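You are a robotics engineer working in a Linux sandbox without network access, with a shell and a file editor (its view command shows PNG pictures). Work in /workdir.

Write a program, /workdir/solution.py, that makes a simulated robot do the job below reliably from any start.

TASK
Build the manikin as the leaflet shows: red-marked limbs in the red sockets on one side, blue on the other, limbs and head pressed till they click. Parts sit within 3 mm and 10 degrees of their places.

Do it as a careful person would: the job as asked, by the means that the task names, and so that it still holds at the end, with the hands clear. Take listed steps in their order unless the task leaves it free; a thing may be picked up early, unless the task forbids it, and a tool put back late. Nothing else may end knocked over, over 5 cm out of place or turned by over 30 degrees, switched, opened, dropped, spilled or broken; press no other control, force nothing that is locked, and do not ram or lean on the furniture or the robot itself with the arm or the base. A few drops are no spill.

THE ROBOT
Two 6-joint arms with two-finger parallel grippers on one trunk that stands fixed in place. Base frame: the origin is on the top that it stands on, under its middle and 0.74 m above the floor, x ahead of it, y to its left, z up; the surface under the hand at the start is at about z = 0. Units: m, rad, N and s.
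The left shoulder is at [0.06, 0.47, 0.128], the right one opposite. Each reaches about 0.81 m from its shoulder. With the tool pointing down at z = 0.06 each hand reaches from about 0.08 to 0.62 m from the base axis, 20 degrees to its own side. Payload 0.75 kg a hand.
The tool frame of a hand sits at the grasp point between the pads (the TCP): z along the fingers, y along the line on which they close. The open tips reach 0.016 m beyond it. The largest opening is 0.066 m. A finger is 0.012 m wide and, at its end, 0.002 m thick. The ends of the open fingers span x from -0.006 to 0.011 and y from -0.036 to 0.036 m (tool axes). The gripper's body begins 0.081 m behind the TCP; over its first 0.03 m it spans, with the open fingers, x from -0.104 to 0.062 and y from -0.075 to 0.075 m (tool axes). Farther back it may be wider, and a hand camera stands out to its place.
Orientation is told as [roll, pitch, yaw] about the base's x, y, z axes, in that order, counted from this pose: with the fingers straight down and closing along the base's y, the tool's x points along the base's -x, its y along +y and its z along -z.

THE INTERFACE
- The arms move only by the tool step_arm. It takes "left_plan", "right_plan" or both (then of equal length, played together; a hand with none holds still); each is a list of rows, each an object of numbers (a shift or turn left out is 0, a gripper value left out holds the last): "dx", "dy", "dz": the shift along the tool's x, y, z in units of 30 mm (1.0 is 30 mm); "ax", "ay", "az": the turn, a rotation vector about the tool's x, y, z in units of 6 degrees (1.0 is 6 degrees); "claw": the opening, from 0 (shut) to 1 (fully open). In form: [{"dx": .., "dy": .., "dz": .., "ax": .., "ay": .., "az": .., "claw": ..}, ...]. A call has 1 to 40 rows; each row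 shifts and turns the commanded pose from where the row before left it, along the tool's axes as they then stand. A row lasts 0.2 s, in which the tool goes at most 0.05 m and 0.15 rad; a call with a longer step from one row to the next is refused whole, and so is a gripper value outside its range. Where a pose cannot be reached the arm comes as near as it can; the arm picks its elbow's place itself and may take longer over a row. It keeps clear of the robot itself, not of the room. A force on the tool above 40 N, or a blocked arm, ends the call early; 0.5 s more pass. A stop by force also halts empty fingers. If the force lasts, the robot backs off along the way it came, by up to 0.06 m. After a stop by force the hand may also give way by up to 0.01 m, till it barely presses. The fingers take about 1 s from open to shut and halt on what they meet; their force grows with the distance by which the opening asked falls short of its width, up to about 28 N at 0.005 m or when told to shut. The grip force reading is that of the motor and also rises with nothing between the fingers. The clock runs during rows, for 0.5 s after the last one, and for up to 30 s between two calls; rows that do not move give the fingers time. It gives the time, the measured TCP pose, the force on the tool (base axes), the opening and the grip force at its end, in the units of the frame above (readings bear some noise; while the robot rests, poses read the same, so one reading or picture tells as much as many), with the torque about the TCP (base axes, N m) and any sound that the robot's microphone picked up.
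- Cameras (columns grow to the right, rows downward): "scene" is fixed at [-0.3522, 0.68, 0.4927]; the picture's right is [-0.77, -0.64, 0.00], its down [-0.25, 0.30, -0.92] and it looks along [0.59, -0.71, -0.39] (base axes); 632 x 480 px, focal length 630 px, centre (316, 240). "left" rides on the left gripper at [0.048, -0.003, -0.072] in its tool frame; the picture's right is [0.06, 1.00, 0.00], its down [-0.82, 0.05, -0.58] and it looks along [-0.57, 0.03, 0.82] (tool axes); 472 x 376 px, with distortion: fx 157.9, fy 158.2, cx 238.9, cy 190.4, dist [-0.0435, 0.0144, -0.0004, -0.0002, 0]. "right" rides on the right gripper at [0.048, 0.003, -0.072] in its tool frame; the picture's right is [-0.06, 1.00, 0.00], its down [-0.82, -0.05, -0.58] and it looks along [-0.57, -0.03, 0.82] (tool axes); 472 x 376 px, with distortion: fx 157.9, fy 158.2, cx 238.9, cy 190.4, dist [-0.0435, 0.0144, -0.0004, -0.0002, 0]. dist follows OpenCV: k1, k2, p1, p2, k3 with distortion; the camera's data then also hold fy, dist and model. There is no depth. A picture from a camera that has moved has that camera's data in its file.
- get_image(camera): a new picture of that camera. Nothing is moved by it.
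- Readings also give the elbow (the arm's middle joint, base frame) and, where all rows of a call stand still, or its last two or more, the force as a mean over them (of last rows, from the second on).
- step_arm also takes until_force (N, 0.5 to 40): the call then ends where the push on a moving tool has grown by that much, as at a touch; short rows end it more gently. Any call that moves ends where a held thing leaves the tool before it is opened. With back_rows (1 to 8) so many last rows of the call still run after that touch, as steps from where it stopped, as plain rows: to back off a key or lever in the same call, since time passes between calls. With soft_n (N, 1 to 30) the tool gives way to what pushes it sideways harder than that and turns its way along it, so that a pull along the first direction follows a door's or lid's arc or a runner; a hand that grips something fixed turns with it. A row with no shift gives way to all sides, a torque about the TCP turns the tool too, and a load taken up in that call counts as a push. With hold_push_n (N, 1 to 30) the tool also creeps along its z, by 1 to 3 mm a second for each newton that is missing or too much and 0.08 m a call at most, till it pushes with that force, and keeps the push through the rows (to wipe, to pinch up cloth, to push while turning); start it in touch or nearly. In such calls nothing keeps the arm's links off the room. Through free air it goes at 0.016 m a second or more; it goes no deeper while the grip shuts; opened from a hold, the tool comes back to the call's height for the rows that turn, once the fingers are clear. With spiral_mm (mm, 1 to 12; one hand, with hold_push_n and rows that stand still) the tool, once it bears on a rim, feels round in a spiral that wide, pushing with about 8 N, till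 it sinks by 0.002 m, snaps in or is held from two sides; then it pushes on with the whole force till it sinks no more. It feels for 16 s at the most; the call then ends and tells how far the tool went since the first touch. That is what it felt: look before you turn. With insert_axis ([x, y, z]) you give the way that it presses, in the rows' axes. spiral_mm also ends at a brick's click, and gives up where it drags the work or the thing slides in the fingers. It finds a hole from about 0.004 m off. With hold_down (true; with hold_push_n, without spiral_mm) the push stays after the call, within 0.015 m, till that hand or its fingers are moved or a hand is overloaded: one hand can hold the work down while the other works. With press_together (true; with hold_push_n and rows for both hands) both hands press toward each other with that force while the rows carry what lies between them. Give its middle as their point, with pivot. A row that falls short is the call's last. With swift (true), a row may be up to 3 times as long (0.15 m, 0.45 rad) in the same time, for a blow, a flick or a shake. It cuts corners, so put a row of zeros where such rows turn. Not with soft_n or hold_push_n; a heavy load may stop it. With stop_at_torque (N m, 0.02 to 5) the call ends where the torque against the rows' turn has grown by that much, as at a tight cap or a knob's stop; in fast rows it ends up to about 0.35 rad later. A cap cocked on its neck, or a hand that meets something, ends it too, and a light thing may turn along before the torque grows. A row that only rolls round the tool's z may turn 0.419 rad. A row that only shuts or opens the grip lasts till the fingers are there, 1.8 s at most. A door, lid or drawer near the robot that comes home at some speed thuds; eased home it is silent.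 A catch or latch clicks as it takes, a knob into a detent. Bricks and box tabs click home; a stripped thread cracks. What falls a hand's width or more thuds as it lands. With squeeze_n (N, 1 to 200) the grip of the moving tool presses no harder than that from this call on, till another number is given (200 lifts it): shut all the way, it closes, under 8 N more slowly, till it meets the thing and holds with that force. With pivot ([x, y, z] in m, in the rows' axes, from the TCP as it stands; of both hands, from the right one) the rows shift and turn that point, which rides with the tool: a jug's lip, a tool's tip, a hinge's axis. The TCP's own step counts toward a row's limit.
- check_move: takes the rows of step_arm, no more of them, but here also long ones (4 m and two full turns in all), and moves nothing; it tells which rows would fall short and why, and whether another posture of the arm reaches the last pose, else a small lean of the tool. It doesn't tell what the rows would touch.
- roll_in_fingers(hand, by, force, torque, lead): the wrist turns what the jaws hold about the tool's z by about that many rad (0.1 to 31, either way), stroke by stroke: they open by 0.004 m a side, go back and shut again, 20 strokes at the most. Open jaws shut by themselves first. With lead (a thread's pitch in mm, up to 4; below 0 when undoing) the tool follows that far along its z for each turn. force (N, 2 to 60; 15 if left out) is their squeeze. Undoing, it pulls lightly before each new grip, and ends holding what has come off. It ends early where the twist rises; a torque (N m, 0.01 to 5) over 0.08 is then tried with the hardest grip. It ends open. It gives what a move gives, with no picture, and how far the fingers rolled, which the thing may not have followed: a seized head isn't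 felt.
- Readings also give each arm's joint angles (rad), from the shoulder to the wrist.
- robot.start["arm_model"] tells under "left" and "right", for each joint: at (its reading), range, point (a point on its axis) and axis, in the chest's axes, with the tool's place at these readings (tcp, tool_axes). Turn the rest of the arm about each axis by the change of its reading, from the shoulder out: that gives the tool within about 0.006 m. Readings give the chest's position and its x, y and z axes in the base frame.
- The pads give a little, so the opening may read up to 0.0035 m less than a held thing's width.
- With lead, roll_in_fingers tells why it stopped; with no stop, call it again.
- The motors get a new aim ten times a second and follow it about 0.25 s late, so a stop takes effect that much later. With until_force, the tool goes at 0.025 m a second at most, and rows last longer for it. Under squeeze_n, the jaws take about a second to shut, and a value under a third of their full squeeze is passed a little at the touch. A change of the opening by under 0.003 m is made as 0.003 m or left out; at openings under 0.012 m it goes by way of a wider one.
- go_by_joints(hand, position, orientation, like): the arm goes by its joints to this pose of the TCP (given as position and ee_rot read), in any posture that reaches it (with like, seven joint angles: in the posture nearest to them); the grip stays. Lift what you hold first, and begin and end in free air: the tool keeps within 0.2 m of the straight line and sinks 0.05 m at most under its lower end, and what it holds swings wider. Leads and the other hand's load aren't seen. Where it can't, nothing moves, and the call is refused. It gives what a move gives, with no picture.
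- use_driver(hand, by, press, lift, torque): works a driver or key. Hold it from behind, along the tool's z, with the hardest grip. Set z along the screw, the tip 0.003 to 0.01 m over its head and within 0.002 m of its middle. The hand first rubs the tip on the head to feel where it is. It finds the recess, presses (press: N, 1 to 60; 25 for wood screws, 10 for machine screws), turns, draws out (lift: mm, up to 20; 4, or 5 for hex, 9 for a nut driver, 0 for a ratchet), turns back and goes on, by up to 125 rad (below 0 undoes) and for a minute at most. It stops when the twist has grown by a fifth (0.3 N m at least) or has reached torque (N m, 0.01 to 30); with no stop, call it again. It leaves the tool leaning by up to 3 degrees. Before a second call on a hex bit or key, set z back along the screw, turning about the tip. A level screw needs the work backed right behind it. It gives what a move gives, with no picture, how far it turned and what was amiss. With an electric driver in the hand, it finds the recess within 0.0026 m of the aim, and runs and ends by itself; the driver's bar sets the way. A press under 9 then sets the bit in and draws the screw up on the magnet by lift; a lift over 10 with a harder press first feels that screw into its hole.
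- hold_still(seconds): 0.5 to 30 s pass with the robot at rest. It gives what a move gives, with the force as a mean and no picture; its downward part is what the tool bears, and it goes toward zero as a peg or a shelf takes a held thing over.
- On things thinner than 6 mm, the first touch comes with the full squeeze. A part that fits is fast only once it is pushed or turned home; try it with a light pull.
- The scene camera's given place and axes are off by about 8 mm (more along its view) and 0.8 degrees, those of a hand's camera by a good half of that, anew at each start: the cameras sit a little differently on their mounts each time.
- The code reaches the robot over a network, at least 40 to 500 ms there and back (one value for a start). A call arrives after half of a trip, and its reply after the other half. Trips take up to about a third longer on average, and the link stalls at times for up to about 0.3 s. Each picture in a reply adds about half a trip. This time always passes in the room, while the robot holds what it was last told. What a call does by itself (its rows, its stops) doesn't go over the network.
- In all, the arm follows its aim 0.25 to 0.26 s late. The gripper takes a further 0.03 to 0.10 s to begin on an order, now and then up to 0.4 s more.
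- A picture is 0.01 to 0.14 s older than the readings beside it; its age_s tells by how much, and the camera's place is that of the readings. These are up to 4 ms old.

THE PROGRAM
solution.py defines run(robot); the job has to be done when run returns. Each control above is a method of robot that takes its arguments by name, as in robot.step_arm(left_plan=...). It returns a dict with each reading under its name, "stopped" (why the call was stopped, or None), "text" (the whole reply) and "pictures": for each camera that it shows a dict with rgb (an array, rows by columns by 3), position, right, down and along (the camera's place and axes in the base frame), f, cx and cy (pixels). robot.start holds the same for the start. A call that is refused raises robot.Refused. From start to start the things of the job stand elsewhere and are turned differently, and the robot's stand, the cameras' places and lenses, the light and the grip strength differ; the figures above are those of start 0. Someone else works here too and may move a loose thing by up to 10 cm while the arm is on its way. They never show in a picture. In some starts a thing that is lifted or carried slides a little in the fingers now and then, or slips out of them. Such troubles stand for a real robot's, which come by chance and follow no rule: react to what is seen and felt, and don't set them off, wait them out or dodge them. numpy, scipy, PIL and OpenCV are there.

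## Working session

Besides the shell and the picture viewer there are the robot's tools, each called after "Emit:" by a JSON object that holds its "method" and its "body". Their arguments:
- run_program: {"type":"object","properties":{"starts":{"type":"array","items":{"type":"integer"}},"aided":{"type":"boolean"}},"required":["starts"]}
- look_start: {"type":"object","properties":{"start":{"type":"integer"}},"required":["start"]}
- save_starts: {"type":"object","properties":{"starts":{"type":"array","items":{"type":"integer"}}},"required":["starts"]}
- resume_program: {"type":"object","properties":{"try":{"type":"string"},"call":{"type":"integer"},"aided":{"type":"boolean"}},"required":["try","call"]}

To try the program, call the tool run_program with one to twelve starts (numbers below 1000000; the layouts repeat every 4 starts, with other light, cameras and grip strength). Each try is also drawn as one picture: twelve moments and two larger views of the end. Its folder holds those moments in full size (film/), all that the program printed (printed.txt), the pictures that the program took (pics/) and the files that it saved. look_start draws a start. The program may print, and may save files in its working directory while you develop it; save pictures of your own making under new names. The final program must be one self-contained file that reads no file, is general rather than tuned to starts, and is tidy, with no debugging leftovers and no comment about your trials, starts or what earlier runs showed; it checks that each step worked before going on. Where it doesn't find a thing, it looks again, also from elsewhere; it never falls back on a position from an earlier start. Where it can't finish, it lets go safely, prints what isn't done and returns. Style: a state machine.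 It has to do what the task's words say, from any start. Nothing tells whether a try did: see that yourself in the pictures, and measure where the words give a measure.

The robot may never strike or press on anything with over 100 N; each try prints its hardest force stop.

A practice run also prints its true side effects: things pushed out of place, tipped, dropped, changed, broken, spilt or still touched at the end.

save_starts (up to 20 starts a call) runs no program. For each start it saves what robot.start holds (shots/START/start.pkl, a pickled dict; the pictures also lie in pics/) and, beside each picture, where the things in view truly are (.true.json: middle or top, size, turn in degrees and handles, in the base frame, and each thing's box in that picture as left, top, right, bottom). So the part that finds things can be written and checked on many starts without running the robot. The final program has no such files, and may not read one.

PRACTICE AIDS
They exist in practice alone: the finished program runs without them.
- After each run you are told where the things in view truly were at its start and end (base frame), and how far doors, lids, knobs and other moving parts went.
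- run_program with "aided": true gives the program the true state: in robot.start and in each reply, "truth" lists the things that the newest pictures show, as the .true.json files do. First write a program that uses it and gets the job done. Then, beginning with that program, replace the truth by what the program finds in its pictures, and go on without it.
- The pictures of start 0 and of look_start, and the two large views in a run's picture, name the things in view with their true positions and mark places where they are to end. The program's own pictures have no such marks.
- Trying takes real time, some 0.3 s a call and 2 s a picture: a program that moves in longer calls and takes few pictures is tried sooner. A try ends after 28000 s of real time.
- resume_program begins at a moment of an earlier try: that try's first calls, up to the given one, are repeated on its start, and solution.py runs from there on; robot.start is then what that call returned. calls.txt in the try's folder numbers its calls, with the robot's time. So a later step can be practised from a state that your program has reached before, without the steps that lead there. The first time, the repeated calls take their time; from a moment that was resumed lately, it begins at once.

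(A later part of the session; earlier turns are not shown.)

```bash
cd /workdir && cat src/30_arm.py src/35_plan.py src/40_grasp.py src/45_look.py
```

```text
# ---------------------------------------------------------------- moving an arm

FULL_OPENING = 0.066
STIFFNESS = np.array([90, 205, 220, 45, 95, 30])        # of each joint, in N m a radian
FRICTION = np.array([0.25, 0.33, 0.42, 0.15, 0.12, 0.22]) * DEG       # how far each joint trails its aim


def step_row(A, B):
    step = inv(A) @ B
    values = np.r_[step[:3, 3] / 0.03, rotvec(step[:3, :3]) / (6 * DEG)]
    return dict(zip(("dx", "dy", "dz", "ax", "ay", "az"), map(float, values)))


def eased(steps):
    """Shares of a way that is so many full steps long, with short steps at both ends."""
    count = int(np.ceil(steps)) + min(3, int(2 * steps))
    speeds = np.minimum(np.minimum(np.arange(1, count + 1), np.arange(count, 0, -1)), 2.5) if count else np.ones(1)
    return np.cumsum(speeds) / speeds.sum()


class Arm:
    """Moves one arm along paths of joint readings, making up for its sag and friction."""

    def __init__(self, robot, side):
        self.robot, self.side = robot, side
        self.rig = Rig(robot.start, side)
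        self.chain = self.rig.chain
        self.lag = np.zeros(6)      # how far the joints' aim leads them, beyond their sag
        self.load = None            # the thing in the fingers, posed in the tool's frame
        self.clicks = 0
        self.read(robot.start)
        self.goal = self.q          # where the arm would stand if nothing held it

    def read(self, reply):
        self.reply = reply
        self.q = np.array(reply[self.side + "_joint angles"])[self.chain.used]
        self.opening = reply[self.side + "_gripper_width"]
        self.force = np.array(reply[self.side + "_ft_force"])

    @property
    def tool(self):
        return self.rig.tool(self.q)

    def sag(self, q):
        T, points, axes = self.chain.forward(q)
        levers = np.cross(axes, T[:3, 3] - 0.12 * T[:3, 2] - points)[:, 2]
        return levers * (0, 0.036, 0.029, 0.09, 0.035, 0)

    def send(self, rows, **options):
        self.read(self.robot.step_arm(**{self.side + "_plan": rows}, **options))
        text = self.reply["text"]
        self.clicks += any(line.startswith("heard") and ("snap" in line or "click" in line) for line in text.splitlines())
        if self.load and self.opening < 0.006:
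            lost, self.load, self.goal = self.load, None, self.q
            raise Trouble(f"the {lost.name} has slipped out of the fingers")
        return not self.reply["stopped"] and "out of reach" not in text

    def follow(self, path, touching=False):
        """Passes one set of joint readings a row; tells whether all the rows were played.

        In free air the next move starts from where the arm has got to; in touch, from where it was sent.
        """
        for first in range(0, len(path), 38):
            before = self.goal
            aims = [before + self.sag(before) + self.lag]
            for q in path[first:first + 38]:
                self.lag = np.clip(self.lag + q - before, -FRICTION, FRICTION)
                aims.append(q + self.sag(q) + self.lag)
                before = q
            poses = [self.chain.forward(q)[0] for q in aims]
            done = self.send([step_row(a, b) for a, b in zip(poses, poses[1:])] + [{}])
            self.goal = before if done and touching else self.q
            if not done:
                return False
        return True

    def line(self, target, step):
        """Joint readings along the straight way to the target, or None."""
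        q = self.goal
        start, path = self.rig.tool(q), []
        way = gap(target, start)
        for share in eased(max(norm(way[:3]) / step, norm(way[3:]) / min(0.12, 5 * step))):
            q = self.rig.solve(between(start, target, share), q)
            if q is None:
                return None
            path.append(q)
        return path

    def move(self, target, step=0.01, touching=False):
        path = self.line(target, step)
        return path is not None and self.follow(path, touching)

    def legs(self, corners, step=0.035):
        """Joint readings along straight ways from corner to corner, easing in and out of each."""
        path, start = [], self.q
        for goal in corners:
            tools = [self.rig.tool(q) for q in np.linspace(start, goal, 9)]
            ways = np.array([gap(a, b) for a, b in zip(tools, tools[1:])])
            pace = max(8 * norm(ways[:, :3]).max() / step, 8 * norm(ways[:, 3:]).max() / 0.125, np.abs(goal - start).max() / 0.16)
            path += [start + share * (goal - start) for share in eased(pace)]
            start = goal
        return path

    def settle(self, target, tolerance=0.0007, tries=6):
        """Creeps up on a pose nearby; gives the distance that is left."""
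        for turn in range(tries + 1):
            miss = gap(target, self.tool)
            left = max(norm(miss[:3] * (1, 1, 0.6)), 0.05 * norm(miss[3:]))
            if left < tolerance * (1 + 0.1 * turn) or turn == tries or not self.move(target):
                return left

    def lean(self, q, point, force):
        """Aims so far beyond these joint readings that the hand presses straight down on a point with that force."""
        _, points, axes = self.rig.true.forward(q)
        goal = q + np.cross(axes, point - points) @ (-force * UP) / STIFFNESS
        return self.follow(np.linspace(self.goal, goal, int(np.abs(goal - self.goal).max() / 0.04) + 3)[1:], True)

    def grip(self, opening, **options):
        self.send([{"claw": float(np.clip(opening / FULL_OPENING, 0, 1))}, {}], **options)

    def look(self):
        picture = self.robot.get_image(camera=self.side)["pictures"][self.side]
        return View(picture, self.rig, self.q, self.opening)


# ---------------------------------------------------------------- keeping clear

LINK_RADII = (0.075, 0.06, 0.04, 0.04)      # pedestal, upper arm, forearm, wrist
SWEEP = np.array([0.6, 0.6, 0.5, 0.25, 0.25, 0.12])       # how far each joint swings the hand, in m a radian
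WIDE = 0.04     # clearances are not told beyond this
AMPLE = 0.01    # room enough for fingers that are placed with care


def link_ends(rig, q):
    tool, points, _ = rig.true.forward(q)
    return tool, np.array([points[1] * (1, 1, 0), points[1], points[2], points[4], tool[:3, 3] - 0.15 * tool[:3, 2]])


def arm_things(rig, q, opening):
    """A whole arm as things that are in the way."""
    tool, ends = link_ends(rig, q)
    links = [Solid(np.vstack([ball(a, radius), ball(b, radius)])[::5], "robot")
             for a, b, radius in zip(ends, ends[1:], LINK_RADII)]
    return hand_things(tool, opening) + [Thing("camera", HAND_CAMERA, tool, 0.012), Thing("arm", links, pose(), 0.02)]


class Room:
    """The space that one arm has, with its fingers at some opening and perhaps a load (posed in the tool's frame)."""

    def __init__(self, rig, things):
        self.rig, self.hand = rig, []
        self.points = np.vstack([apply(thing.pose, thing.skin()) for thing in things])
        self.tree = cKDTree(self.points)

    def having(self, opening, load=None):
        room = copy(self)
        room.hand = [(T, solid, 0.0) for T in finger_poses(opening) for solid in FINGER]
        room.hand += [(pose(), solid, 0.003) for solid in PALM + HAND_CAMERA]
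        room.hand += [(load.pose, solid, 0.0) for solid in load.solids] if load else []
        return room

    def hand_clearance(self, tool, extra=()):
        near = self.points[self.tree.query_ball_point(apply(tool, (0, 0, -0.04)), 0.17 + WIDE, return_sorted=False)]
        least = WIDE
        for T, solid, pad in self.hand:
            T = tool @ T
            offsets = near - apply(T, solid.middle)
            close = near[np.einsum("ij,ij->i", offsets, offsets) < (solid.radius + pad + least) ** 2]
            least = min(least, (solid.vertices @ T[2, :3]).min() + T[2, 3] - pad)
            if len(close):
                least = min(least, solid.distance((close - T[:3, 3]) @ T[:3, :3]).min() - pad)
            for centres, radius in extra:
                least = min(least, solid.distance((centres - T[:3, 3]) @ T[:3, :3]).min() - radius)
        return least

    def clearance(self, q):
        tool, ends = link_ends(self.rig, q)
        balls = [np.linspace(a, b, n) for a, b, n in zip(ends, ends[1:], (3, 7, 9, 3))]
        least = min(norm(balls[3][:, None] - balls[i]).min() - LINK_RADII[i] - LINK_RADII[3] for i in (0, 1))
        least = min(least, norm((ends[3] - ends[1])[:2]) - 0.08)     # over its own shoulder the wrist is hard to steer
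        for centres, radius in zip(balls[1:], LINK_RADII[1:]):
            distance = self.tree.query(centres, distance_upper_bound=radius + WIDE + 0.01)[0]
            least = min(least, distance.min() - radius - 0.008, centres[:, 2].min() - radius - 0.008)
        return min(least, self.hand_clearance(tool, list(zip(balls[:2], LINK_RADII))))

    def reach(self, start, goal, margin):
        """How much of the straight way between two joint readings is free, as a share."""
        length, share, good = max(np.abs(goal - start) @ SWEEP, 1e-6), 0.0, 0.0
        while True:
            spare = self.clearance(start + share * (goal - start)) - margin
            if spare < 0 or share == 1:
                return good if spare < 0 else 1.0
            good, share = share, min(1.0, share + (1.5 * spare + 0.008) / length)

    def route(self, start, goal, margin=0.015):
        """Corners of a free way between two joint readings, or None; two random trees grow till they meet."""
        margin = min(margin, self.clearance(start) - 0.001, self.clearance(goal) - 0.001)
        if self.reach(start, goal, margin) == 1:
            return [goal]
        random = np.random.default_rng(0)
        trees = [[[start]], [[goal]]]

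        def grow(tree, towards):
            way = min(tree, key=lambda way: np.abs(way[-1] - towards) @ SWEEP)
            share = self.reach(way[-1], towards, margin)
            tree.append(way + [way[-1] + share * (towards - way[-1])])
            return share

        for turn in range(160):
            this, that = trees[turn % 2], trees[1 - turn % 2]
            towards = start + random.random() * (goal - start) + random.normal(size=6) * (0.25 + turn / 200)
            if grow(this, np.clip(towards + (0, -0.25, -0.1, 0, 0, 0), *self.rig.limits.T)) > 0 and grow(that, this[-1][-1]) == 1:
                way, corners = trees[0][-1] + trees[1][-1][-2::-1], [start]
                while len(way) > 1:
                    far = next(i for i in range(len(way) - 1, 0, -1) if i == 1 or self.reach(way[0], way[i], margin) == 1)
                    way = way[far:]
                    corners.append(way[0])
                return corners[1:]
        return None


# ---------------------------------------------------------------- choosing a grasp

class Part:
    """How a part is taken and where it goes, in millimetres and degrees."""

    def __init__(self, host, place, rise, hold, headings, tilts, firm=16, push=None, holder=None, round_=False):
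        self.host, self.place = host, pose(np.array(place) / 1000)      # the place is in the host's frame
        self.rise = rise / 1000         # how far above its place it is just free
        self.hold = hold                # a point between the pads, the part's axis and width there, how far up the pads
        self.headings, self.tilts = np.array(headings) * DEG, np.array(tilts) * DEG
        self.firm = firm                # how many newtons it can be pressed with while it is held
        self.push = push                # if it clicks: a point to push on, how far the fingers reach over it, their tilts
        self.holder = holder
        self.turns = [pose(rotation=rot(UP * a * DEG)) for a in (range(0, 360, 15) if round_ else [0])]

    def grasps(self):
        point, axis, width, depth = self.hold
        for heading, tilt in product(self.headings, self.tilts):
            R = rot(np.cross(UP, unit(axis))) @ aim(heading, tilt)
            yield Grasp(pose(np.array(point) / 1000 - R @ (0.004, 0, depth / 1000), R), width / 1000)

    def pushes(self):
        """Tool poses, in the part's frame, at which the underside of the shut fingers lies on it."""
        point, over, tilts = self.push
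        for heading, tilt in product(AROUND, tilts):
            R = aim(heading * DEG, tilt * DEG)
            yield pose((point - R @ (10 + 0.19 * over, 0, 16 - over)) / 1000, R)


AROUND = range(0, 360, 10)
ON_FOOT = ((0, -9, 8.7), 0, (30, 40, 50, 60))
PARTS = {       # in the order of the leaflet
    "red leg": Part("stand", (-19.4, -4.5, 19.5), 12, ((0.4, 2.9, 72), UP, 18, 10), AROUND, (52, 60, 68, 76),
                    firm=22, push=ON_FOOT, holder="red holder"),
    "blue leg": Part("stand", (34.1, -12.6, 19.5), 12, ((-4.3, -6.4, 74.5), (-15, 7, 113), 18, 9), AROUND, (45, 52, 60, 68),
                     firm=22, push=ON_FOOT, holder="blue holder"),
    "pelvis": Part("stand", (0, 0, 160.5), 136.5, ((0, 0, 15), UP, 39, 7), (0, 180), range(42, 62, 3)),
    "waist": Part("stand", (0, 0, 193), 104, ((0, 0, 11), UP, 34, 9), [0], (35, 42, 50), round_=True),
    "chest": Part("stand", (0, 0, 211), 86, ((0, 0, 38), UP, 42, 6), (0, 180), range(15, 65, 2)),
    "neck": Part("stand", (0, 0, 269), 28, ((0, 0, 10), UP, 20, 10), [0], (20, 28, 36), round_=True),
    "head": Part("stand", (0, 0, 284), 13, ((0, 0, 23), UP, 33, 7), [0], (20, 30, 40, 50),
                 firm=4, push=((0, 0, 40), 12, [79]), round_=True),
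    "red arm": Part("chest", (-33.1, 0, 43), 14.5, ((-2, -0.8, 11), UP, 19, 9), range(-20, 21, 5), range(70, 101, 5),
                    push=((-2, -0.8, 19.3), 7, [79]), holder="red holder"),
    "blue arm": Part("chest", (33.1, 0, 43), 14.5, ((8.5, -1.7, 11), UP, 19, 9), range(160, 201, 5), range(20, 71, 10),
                     push=((8.5, -1.7, 19.1), 7, [79]), holder="blue holder"),
}
STOWED = {"red leg": pose((0.045, 0, 0.02)), "blue leg": pose((-0.045, 0, 0.02), rot((0, -0.04, 0))),       # in their holders
          "red arm": pose((-0.04, 0, 0.105), rot((0, -0.02, 0))), "blue arm": pose((0.04, 0, 0.105), rot((0, 0.02, 0)))}
PLAY = 0.018        # how much wider than a part the fingers come at it
SLACK = 0.005       # how much wider than a part the fingers leave it
BACK = pose((0, 0, -0.045))
Grasp = namedtuple("Grasp", "tool width")       # the tool's pose in the part's frame, and the width between the pads
Way = namedtuple("Way", "clearance postures")


def clear_way(stops, enough=0.0):
    """The least clearance over (room, tool pose) stops in the better posture, and the joint readings of the stops."""
    best = Way(-1.0, None)
    options = [stops[0][0].rig.postures(tool) for _, tool in stops]
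    for q in sorted(options[0], key=lambda q: abs(q[3])) if all(options) else []:
        way = [q]
        for choices in options[1:]:
            way.append(min(choices, key=lambda q: np.abs(q - way[-1]).max()))
        if np.abs(np.array(way)[:, 4]).min() < 0.15 or np.abs(np.diff(way, axis=0)).max(initial=0) > 0.8:
            continue
        least = AMPLE
        for (room, _), q in zip(stops, way):
            least = min(least, room.clearance(q)) if least > enough else least
        if least > max(enough, best.clearance + 0.001):
            best = Way(least, way)
    return best


def picking(room, tool, width):
    """Stops of taking a part, in a room without that part."""
    around, holding = room.having(width + PLAY), room.having(width)
    return [(around, tool @ BACK), (around, between(tool, tool @ BACK, 0.5)), (around, tool), (holding, shifted(tool, UP * 0.035))]


def placing(room, tool, width, rise):
    """Stops of lowering a part to its place and leaving it, in a room without that part."""
    around, holding = room.having(width + SLACK), room.having(width)
    return ([(holding, shifted(tool, UP * height)) for height in np.linspace(rise + 0.015, 0.005, int(rise / 0.03) + 2)]
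            + [(around, between(tool, tool @ BACK, share)) for share in (0, 0.5, 1)])


def best_way(options, enough=0.0):
    """Of several (label, stops), the label and the way of the clearest; near ties go to the wrist that is turned less."""
    ways = [(label, clear_way(stops, enough)) for label, stops in options]
    return max(ways, key=lambda entry: merit_of(entry[1]))


def merit_of(way):
    if way.postures is None:
        return -1.0
    return way.clearance - 0.0002 * abs(way.postures[0][3]) - 0.002 * max(0.0, 0.7 - abs(way.postures[0][4]))


# ---------------------------------------------------------------- choosing where to look from

# Places of the left hand above all things, with its heading, tilt and spin; the right hand takes their mirror images.
OUTLOOKS = ((0.28, 0.22, 0.35, -140, -10, 0), (0.40, 0.34, 0.35, -170, -10, 0), (0.42, 0.50, 0.35, -80, 10, 0),
            (0.48, 0.44, 0.35, -90, 40, 40), (0.30, 0.46, 0.35, -70, 70, 40), (0.36, 0.48, 0.38, -20, 70, 20),
            (0.24, 0.36, 0.35, -70, 30, 60), (0.22, 0.10, 0.36, -50, 30, 0), (0.06, 0.10, 0.35, 60, -10, 40),
            (0.06, 0.04, 0.35, -30, 60, -60), (0.06, 0.08, 0.35, -40, 10, -40), (0.06, 0.30, 0.35, -60, 20, -20))
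UNKNOWN = Thing("unknown", solids((cuboid((120, 620), (-330, 330), (0, 300)), "paper")), pose(), 0.015)


def looking(rig, eye, target, swing=0.0):
    """The tool pose whose camera stands at the eye and sees the target clear of the fingers."""
    line = target - eye
    R = aim(bearing(line) + swing, np.arctan2(norm(line[:2]), -line[2]) - 12 * DEG)
    return pose(eye - R @ rig.mount[:3, 3], R)


def unhidden(eye, points, things):
    """Which of the points can be seen from the eye."""
    depth, seen = norm(points - eye), np.ones(len(points), bool)
    for thing in things:
        origin, rays = apply(inv(thing.pose), eye), unit(points - eye) @ thing.pose[:3, :3]
        for solid in thing.solids:
            seen &= solid.entry(origin, rays) > depth - 0.002
    return seen


def viewpoints(arm, room, points, things, distances, elevations, other_eyes=()):
    """Joint readings from which the points show, best first: near, unhidden, and across the other lines of sight."""
    target, found = points.mean(0), []
    for distance, elevation, azimuth in product(distances, np.array(elevations) * DEG, np.arange(0, 360, 15) * DEG):
        line = np.r_[np.cos(elevation) * np.array([np.cos(azimuth), np.sin(azimuth)]), np.sin(elevation)]
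        eye = target + distance * line
        across = min([min(norm(np.cross(line, unit(other - target))), 0.85) for other in other_eyes], default=1)
        options = [(q, swing) for swing in (0, -0.5, 0.5) for q in arm.rig.postures(looking(arm.rig, eye, target, swing))
                   if abs(q[4]) > 0.25 and across > 0.3]
        worth = across * np.sqrt(distances[0] / distance) * unhidden(eye, points, things).mean() ** 2 if options else 0
        found += [(worth - 0.1 * np.abs(q - arm.q) @ SWEEP - 0.2 * abs(swing), q) for q, swing in options if worth > 0.15]
    return (q for _, q in sorted(found, key=lambda entry: -entry[0]) if room.clearance(q) > 0.013)
```

```bash
cd /workdir && cat src/50_shop.py src/70_job.py
```

```text
# ---------------------------------------------------------------- what is known, and the moves that rely on it

class Shop:
    """The two arms and the things around them."""

    def __init__(self, robot):
        self.arms = [Arm(robot, side) for side in SIDES]
        self.things = {name: Thing(name, shape, pose(-UP), 0.012 if name == "leaflet" else 0.004) for name, shape in SHAPES.items()}
        self.things["trunk"] = Thing("trunk", TRUNK, pose(), 0.012)
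        self.built, self.stowed, self.fits = [], list(STOWED), {}
        for name, where in STOWED.items():
            self.things[name].pose = self.things[PARTS[name].holder].pose @ where

    def other(self, arm):
        return self.arms[1 - self.arms.index(arm)]

    def scene(self, *left_out):
        loads = [arm.load.at(arm.tool @ arm.load.pose) for arm in self.arms if arm.load]
        return [thing for thing in list(self.things.values()) + loads if thing.name not in left_out]

    def obstacles(self, arm, *left_out):
        other = self.other(arm)
        return self.scene(arm.load and arm.load.name, *left_out) + arm_things(other.rig, other.q, other.opening)

    def room(self, arm):
        return Room(arm.rig, self.obstacles(arm)).having(arm.opening, arm.load)

    def borne(self, name):
        """The names of the parts that stand on a thing."""
        return self.built if name == "stand" else [limb for limb in self.stowed if PARTS[limb].holder == name]

    def laden(self, name, left_out=()):
        """A thing together with what it bears."""
        return joined(self.things[name], [self.things[part] for part in self.borne(name) if part not in left_out])

    def put(self, name, where):
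        """Notes a thing's pose; what it bears goes with it."""
        change = where @ inv(self.things[name].pose)
        for part in self.borne(name):
            self.things[part].pose = change @ self.things[part].pose
        self.things[name].pose = where

    def locate(self, views):
        """Finds anew all that stands on the table; gives the names of what doesn't show."""
        field, missing = Field(views), []
        for name in ("leaflet", "stand", "red holder", "blue holder", "chest", "pelvis", "waist", "head", "neck"):
            if name not in self.built:
                self.put(name, pose())
                found = self.fits[name] = field.find(self.laden(name))
                self.put(name, found.pose)
                if found.score > 0.25:
                    field.claim(self.laden(name))
                else:
                    missing.append(name)
        return missing

    def place_of(self, name):
        return self.things[PARTS[name].host].pose @ PARTS[name].place

    def travel(self, arm, q):
        """Takes the arm to these joint readings on a free way; tells whether it got there."""
        for _ in range(3):
            corners = self.room(arm).route(arm.q, q)
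            if corners is None:
                return False
            if arm.follow(arm.legs(corners)) and np.abs(arm.q - q).max() < 0.1:
                return True
        return False

    def rise(self, arm):
        """Lifts the hand straight out of the things, leaning it towards its shoulder as far as the reach demands."""
        tool = arm.tool
        axis = np.cross(unit((tool[:3, 3] - arm.chain.points[1]) * (1, 1, 0)), UP)
        for lean in np.arange(0, 61, 10) * DEG if tool[2, 3] < 0.335 else []:
            path = arm.line(nudged(tool, np.r_[0, 0, 0.345 - tool[2, 3], axis * lean]), 0.02)
            if path is not None:
                return arm.follow(path)

    def tour(self):
        """Views from all the outlooks, above the space in which things may stand."""
        self.things["unknown"], views = UNKNOWN, []
        for arm, mirror in zip(self.arms, (1, -1)):
            self.park(self.other(arm))
            for x, y, z, heading, tilt, spin in OUTLOOKS:
                R = aim(mirror * heading * DEG, tilt * DEG) @ rot(UP * mirror * spin * DEG)
                if any(self.travel(arm, q) for q in arm.rig.postures(pose((x, mirror * y, z), R))[:1]):
                    arm.send([{}])
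                    views.append(self.look(arm))
        self.park(arm)
        del self.things["unknown"]
        return views

    def park(self, arm):
        side = 1 if arm.side == "left" else -1
        q = arm.rig.postures(pose((0.32, 0.47 * side, 0.35), aim(-10 * side * DEG, 35 * DEG)))[0]
        if np.abs(arm.q - q).max() > 0.15 and not self.travel(arm, q):
            raise Trouble(f"the {arm.side} arm finds no way aside")

    def bring(self, arm, q):
        """Travels with the other arm out of the way."""
        self.park(self.other(arm))
        if not self.travel(arm, q):
            raise Trouble(f"the {arm.side} arm finds no free way")

    def look(self, arm):
        view, other = arm.look(), self.other(arm)
        view.other_arm = arm_things(other.rig, other.q, other.opening)
        return view

    def spy(self, arm, target, count, elevations=(10, 24, 40), through=(), eyes=()):
        """Up to so many close views of a point, from directions that cross."""
        if arm.opening < FULL_OPENING - 0.005:
            arm.grip(FULL_OPENING)
        points, views = target + 0.004 * np.vstack([np.eye(3), -np.eye(3)]), []
        for _ in range(count):
            options = viewpoints(arm, self.room(arm), points, self.obstacles(arm, *through), (0.115, 0.15, 0.2), elevations,
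                                 [view.pose[:3, 3] for view in views] or eyes)
            if any(self.travel(arm, q) for q in islice(options, 4)):
                arm.send([{}])
                views.append(self.look(arm))
        return views

    def refit(self, views, spreads):
        """Corrects the poses of the named things, which may be in a hand; gives the names of those that don't fit."""
        guesses, hands = [], {arm.load.name: arm for arm in self.arms if arm.load}
        for name, spread in spreads.items():
            if name in hands:
                arm = hands[name]
                guesses.append((arm.load.at(arm.tool @ arm.load.pose), spread, inv(arm.load.pose)[:3, 3]))
            elif name == "stand":
                self.put(name, flat_pose(*self.things[name].pose[:2, 3], 0, bearing(self.things[name].pose[:3, 0])))
                guesses.append((self.laden(name, spreads), spread, np.zeros(3)))
            else:
                guesses.append((self.things[name], spread, np.zeros(3)))
        self.fits = dict(zip(spreads, fit(guesses, views, self.scene(*spreads, *(self.built if "stand" in spreads else [])))))
        for name, found in sorted(self.fits.items(), key=lambda entry: entry[0] != "stand"):
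            if found.score > FITS and name in hands:
                hands[name].load.pose = inv(hands[name].tool) @ found.pose
            elif found.score > FITS:
                self.put(name, found.pose)
        return [name for name, found in self.fits.items() if found.score <= FITS]


# ---------------------------------------------------------------- the job, as a state machine

class Job(Shop):
    """Each state does one step, checks it, and gives the next state."""

    def __init__(self, robot):
        super().__init__(robot)
        self.calibrated = False

    def survey(self):
        for arm in self.arms:
            self.rise(arm)
        views, rigs = self.tour(), [arm.rig for arm in self.arms]
        if not self.calibrated:
            self.calibrated = calibrate(views, rigs) > 400
            if not self.calibrated:
                raise Trouble("the pictures have too little in common to calibrate the arms")
        for rig in rigs:
            rig.cast = measure_cast([view for view in views if view.rig is rig])
        missing = self.locate(views)
        if missing:
            raise Trouble(f"not found: {', '.join(missing)}")
        return self.choose

    def choose(self):
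        left = [name for name in PARTS if name not in self.built]
        if not left:
            return self.finish
        self.name, self.part = left[0], PARTS[left[0]]
        best = (-1.0,)
        for arm in self.arms:
            room = Room(arm.rig, self.scene(self.name))
            for grasp in self.part.grasps():
                turn, way = best_way([(turn, picking(room, self.things[self.name].pose @ turn @ grasp.tool, grasp.width))
                                      for turn in self.part.turns])
                if merit_of(way) > best[0]:
                    merit = min(merit_of(way), merit_of(self.way_to_place(room, grasp)[1]))
                    if merit > best[0]:
                        best = merit, arm, Grasp(turn @ grasp.tool, grasp.width), way
        if len(best) == 1:
            raise Trouble(f"no grasp for the {self.name}")
        _, self.arm, self.grasp, self.way = best
        self.tries = 0
        return self.reach

    def way_to_place(self, room, grasp):
        place = self.place_of(self.name)
        return best_way([(turn, placing(room, place @ turn @ grasp.tool, grasp.width, self.part.rise)) for turn in self.part.turns])

    def reach(self):
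        arm, thing = self.arm, self.things[self.name]
        arm.grip(self.grasp.width + PLAY)
        self.bring(arm, self.way.postures[0])
        views = []
        for stop in (BACK, pose()):
            arm.move(thing.pose @ self.grasp.tool @ stop, 0.012)
            views.append(self.look(arm))
            if self.refit(views, {self.name: spread_of(2, 1, 0.7, 2)}):
                arm.move(thing.pose @ self.grasp.tool @ BACK, 0.012)
                return self.survey
        arm.settle(thing.pose @ self.grasp.tool, 0.001, 4)
        return self.take

    def take(self):
        arm = self.arm
        tool = arm.tool
        arm.grip(0, squeeze_n=4 if self.part.holder else 200)
        if abs(arm.opening + 0.002 - self.grasp.width) > 0.005:
            raise Trouble(f"the fingers missed the {self.name}")
        arm.load = self.things.pop(self.name)
        self.stowed = [name for name in self.stowed if name != self.name]
        arm.load.pose = inv(tool) @ arm.load.pose
        arm.move(shifted(arm.tool, UP * 0.022), 0.003)
        self.look(arm)
        arm.grip(0, squeeze_n=200)
        arm.move(shifted(arm.tool, UP * 0.013), 0.005)
        if self.refit([self.look(arm)], {self.name: spread_of(2, 2, 3, 3)}):
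            raise Trouble(f"the {self.name} does not show in the hand")
        return self.carry

    def carry(self):
        arm = self.arm
        grasp = Grasp(inv(arm.load.pose), self.grasp.width)
        self.turn, way = self.way_to_place(Room(arm.rig, self.scene(self.name)), grasp)
        if way.postures is None:
            raise Trouble(f"no way to the place of the {self.name}")
        self.bring(arm, way.postures[0])
        return self.align

    def over(self, height):
        """The tool's pose that holds the part so far above its place."""
        return shifted(self.place_of(self.name) @ self.turn @ inv(self.arm.load.pose), UP * height)

    def joint_spreads(self, scale):
        spreads = {self.name: spread_of(2, 2, 3, 3), "stand": spread_of(2, 0.7, 0.01, 0.2 if "pelvis" in self.built else 1)}
        spreads.setdefault(self.part.host, spread_of(1.5, 1, 1, 3))
        return {name: scale * spread for name, spread in spreads.items()}

    def align(self):
        arm, part = self.arm, self.part
        arm.move(self.over(part.rise + 0.01))
        joint = self.place_of(self.name)[:3, 3] + UP * (0.005 + (part.rise if part.place[0, 3] == 0 else 0))
        views = [self.look(arm)]
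        views += self.spy(self.other(arm), joint, 2, through=(self.name, part.host), eyes=[views[0].pose[:3, 3]])
        if self.refit(views, self.joint_spreads(1)):
            raise Trouble(f"the {self.name} or its place does not show")
        return self.insert

    def height(self):
        return (self.arm.tool @ self.arm.load.pose)[2, 3] - self.place_of(self.name)[2, 3]

    def insert(self):
        arm, part = self.arm, self.part
        self.tries += 1
        if self.tries > 12:
            raise Trouble(f"the {self.name} does not go in")
        arm.settle(self.over(part.rise + 0.006), 0.0015, 2)
        for _ in range(2):
            arm.settle(self.over(part.rise + 0.003), 0.0008, 4)
            if self.refit([self.look(each) for each in self.arms], self.joint_spreads(0.5)):
                return self.align
            if norm(gap(self.over(0), arm.tool)[:2]) < 0.0008:
                break
        offset = (self.tries > 2) * 0.0012 * np.array([np.cos(2.4 * self.tries), np.sin(2.4 * self.tries), 0])
        arm.settle(shifted(self.over(part.rise + 0.002), offset), 0.0007, 6)
        self.clicks = arm.clicks
        height = part.rise + 0.002
        while height > 0:
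            height = max(0.0, height - (0.004 if height > part.rise - 0.014 else 0.025))
            arm.move(shifted(self.over(height), offset * (height > part.rise - 0.008)), 0.004, touching=True)
            if self.height() - height > 0.006 or arm.force[2] > 18:
                break
        if self.height() > part.rise - 0.002:
            arm.move(self.over(part.rise + 0.008), 0.005, touching=True)
            return self.insert if self.tries % 3 else self.align
        return self.press if part.push or self.height() > 0.004 else self.release

    def press(self):
        arm = self.arm
        point = self.place_of(self.name)[:3, 3]
        q = arm.rig.solve(shifted(arm.tool, -UP * self.height()), arm.q)
        for force in range(4, self.part.firm + 1, 3):
            if arm.clicks > self.clicks or self.height() < -0.003 or not arm.lean(q, point, force):
                break
        return self.release

    def release(self):
        arm = self.arm
        arm.lean(arm.q, arm.tool[:3, 3], 0)
        arm.grip(self.grasp.width + SLACK)
        self.things[self.name], arm.load = arm.load.at(self.place_of(self.name) @ self.turn), None
        arm.move(arm.tool @ BACK)
        return self.push if self.part.push and arm.clicks == self.clicks else self.check

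    def push(self):
        thing, options = self.things[self.name], []
        for arm in self.arms:
            room = Room(arm.rig, self.scene()).having(0)
            options += [((arm, tool), [(room, shifted(thing.pose @ tool, UP * height)) for height in (0.03, 0.012)])
                        for tool in self.part.pushes()]
        (arm, tool), way = best_way(options)
        if way.postures is None:
            raise Trouble(f"no way to push the {self.name} home")
        arm.grip(0)
        self.bring(arm, way.postures[0])
        self.refit([self.look(arm)], {self.name: spread_of(1, 4, 1, 1), "stand": spread_of(2, 0.7, 0.01, 0.2)})
        arm.settle(shifted(thing.pose @ tool, UP * 0.006), 0.0012, 3)
        clicks, home = arm.clicks, shifted(thing.pose @ tool, UP * (self.place_of(self.name) - thing.pose)[2, 3])
        arm.move(home, 0.003, touching=True)
        q, point = arm.rig.solve(home, arm.q), apply(thing.pose, np.array(self.part.push[0]) / 1000)
        for force in range(6, 40, 4):
            if arm.clicks > clicks or (arm.tool - home)[2, 3] < -0.008 or not arm.lean(q, point, force):
                break
        arm.lean(arm.q, point, 0)
        arm.move(shifted(home, UP * 0.03))
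        return self.check

    def check(self):
        views = [self.look(arm) for arm in self.arms]
        self.refit(views, {self.name: spread_of(1.5, 2, 1, 2), "stand": spread_of(2, 0.7, 0.01, 0.2)})
        self.built.append(self.name)
        return self.choose

    def finish(self):
        for arm in self.arms:
            self.park(arm)
```

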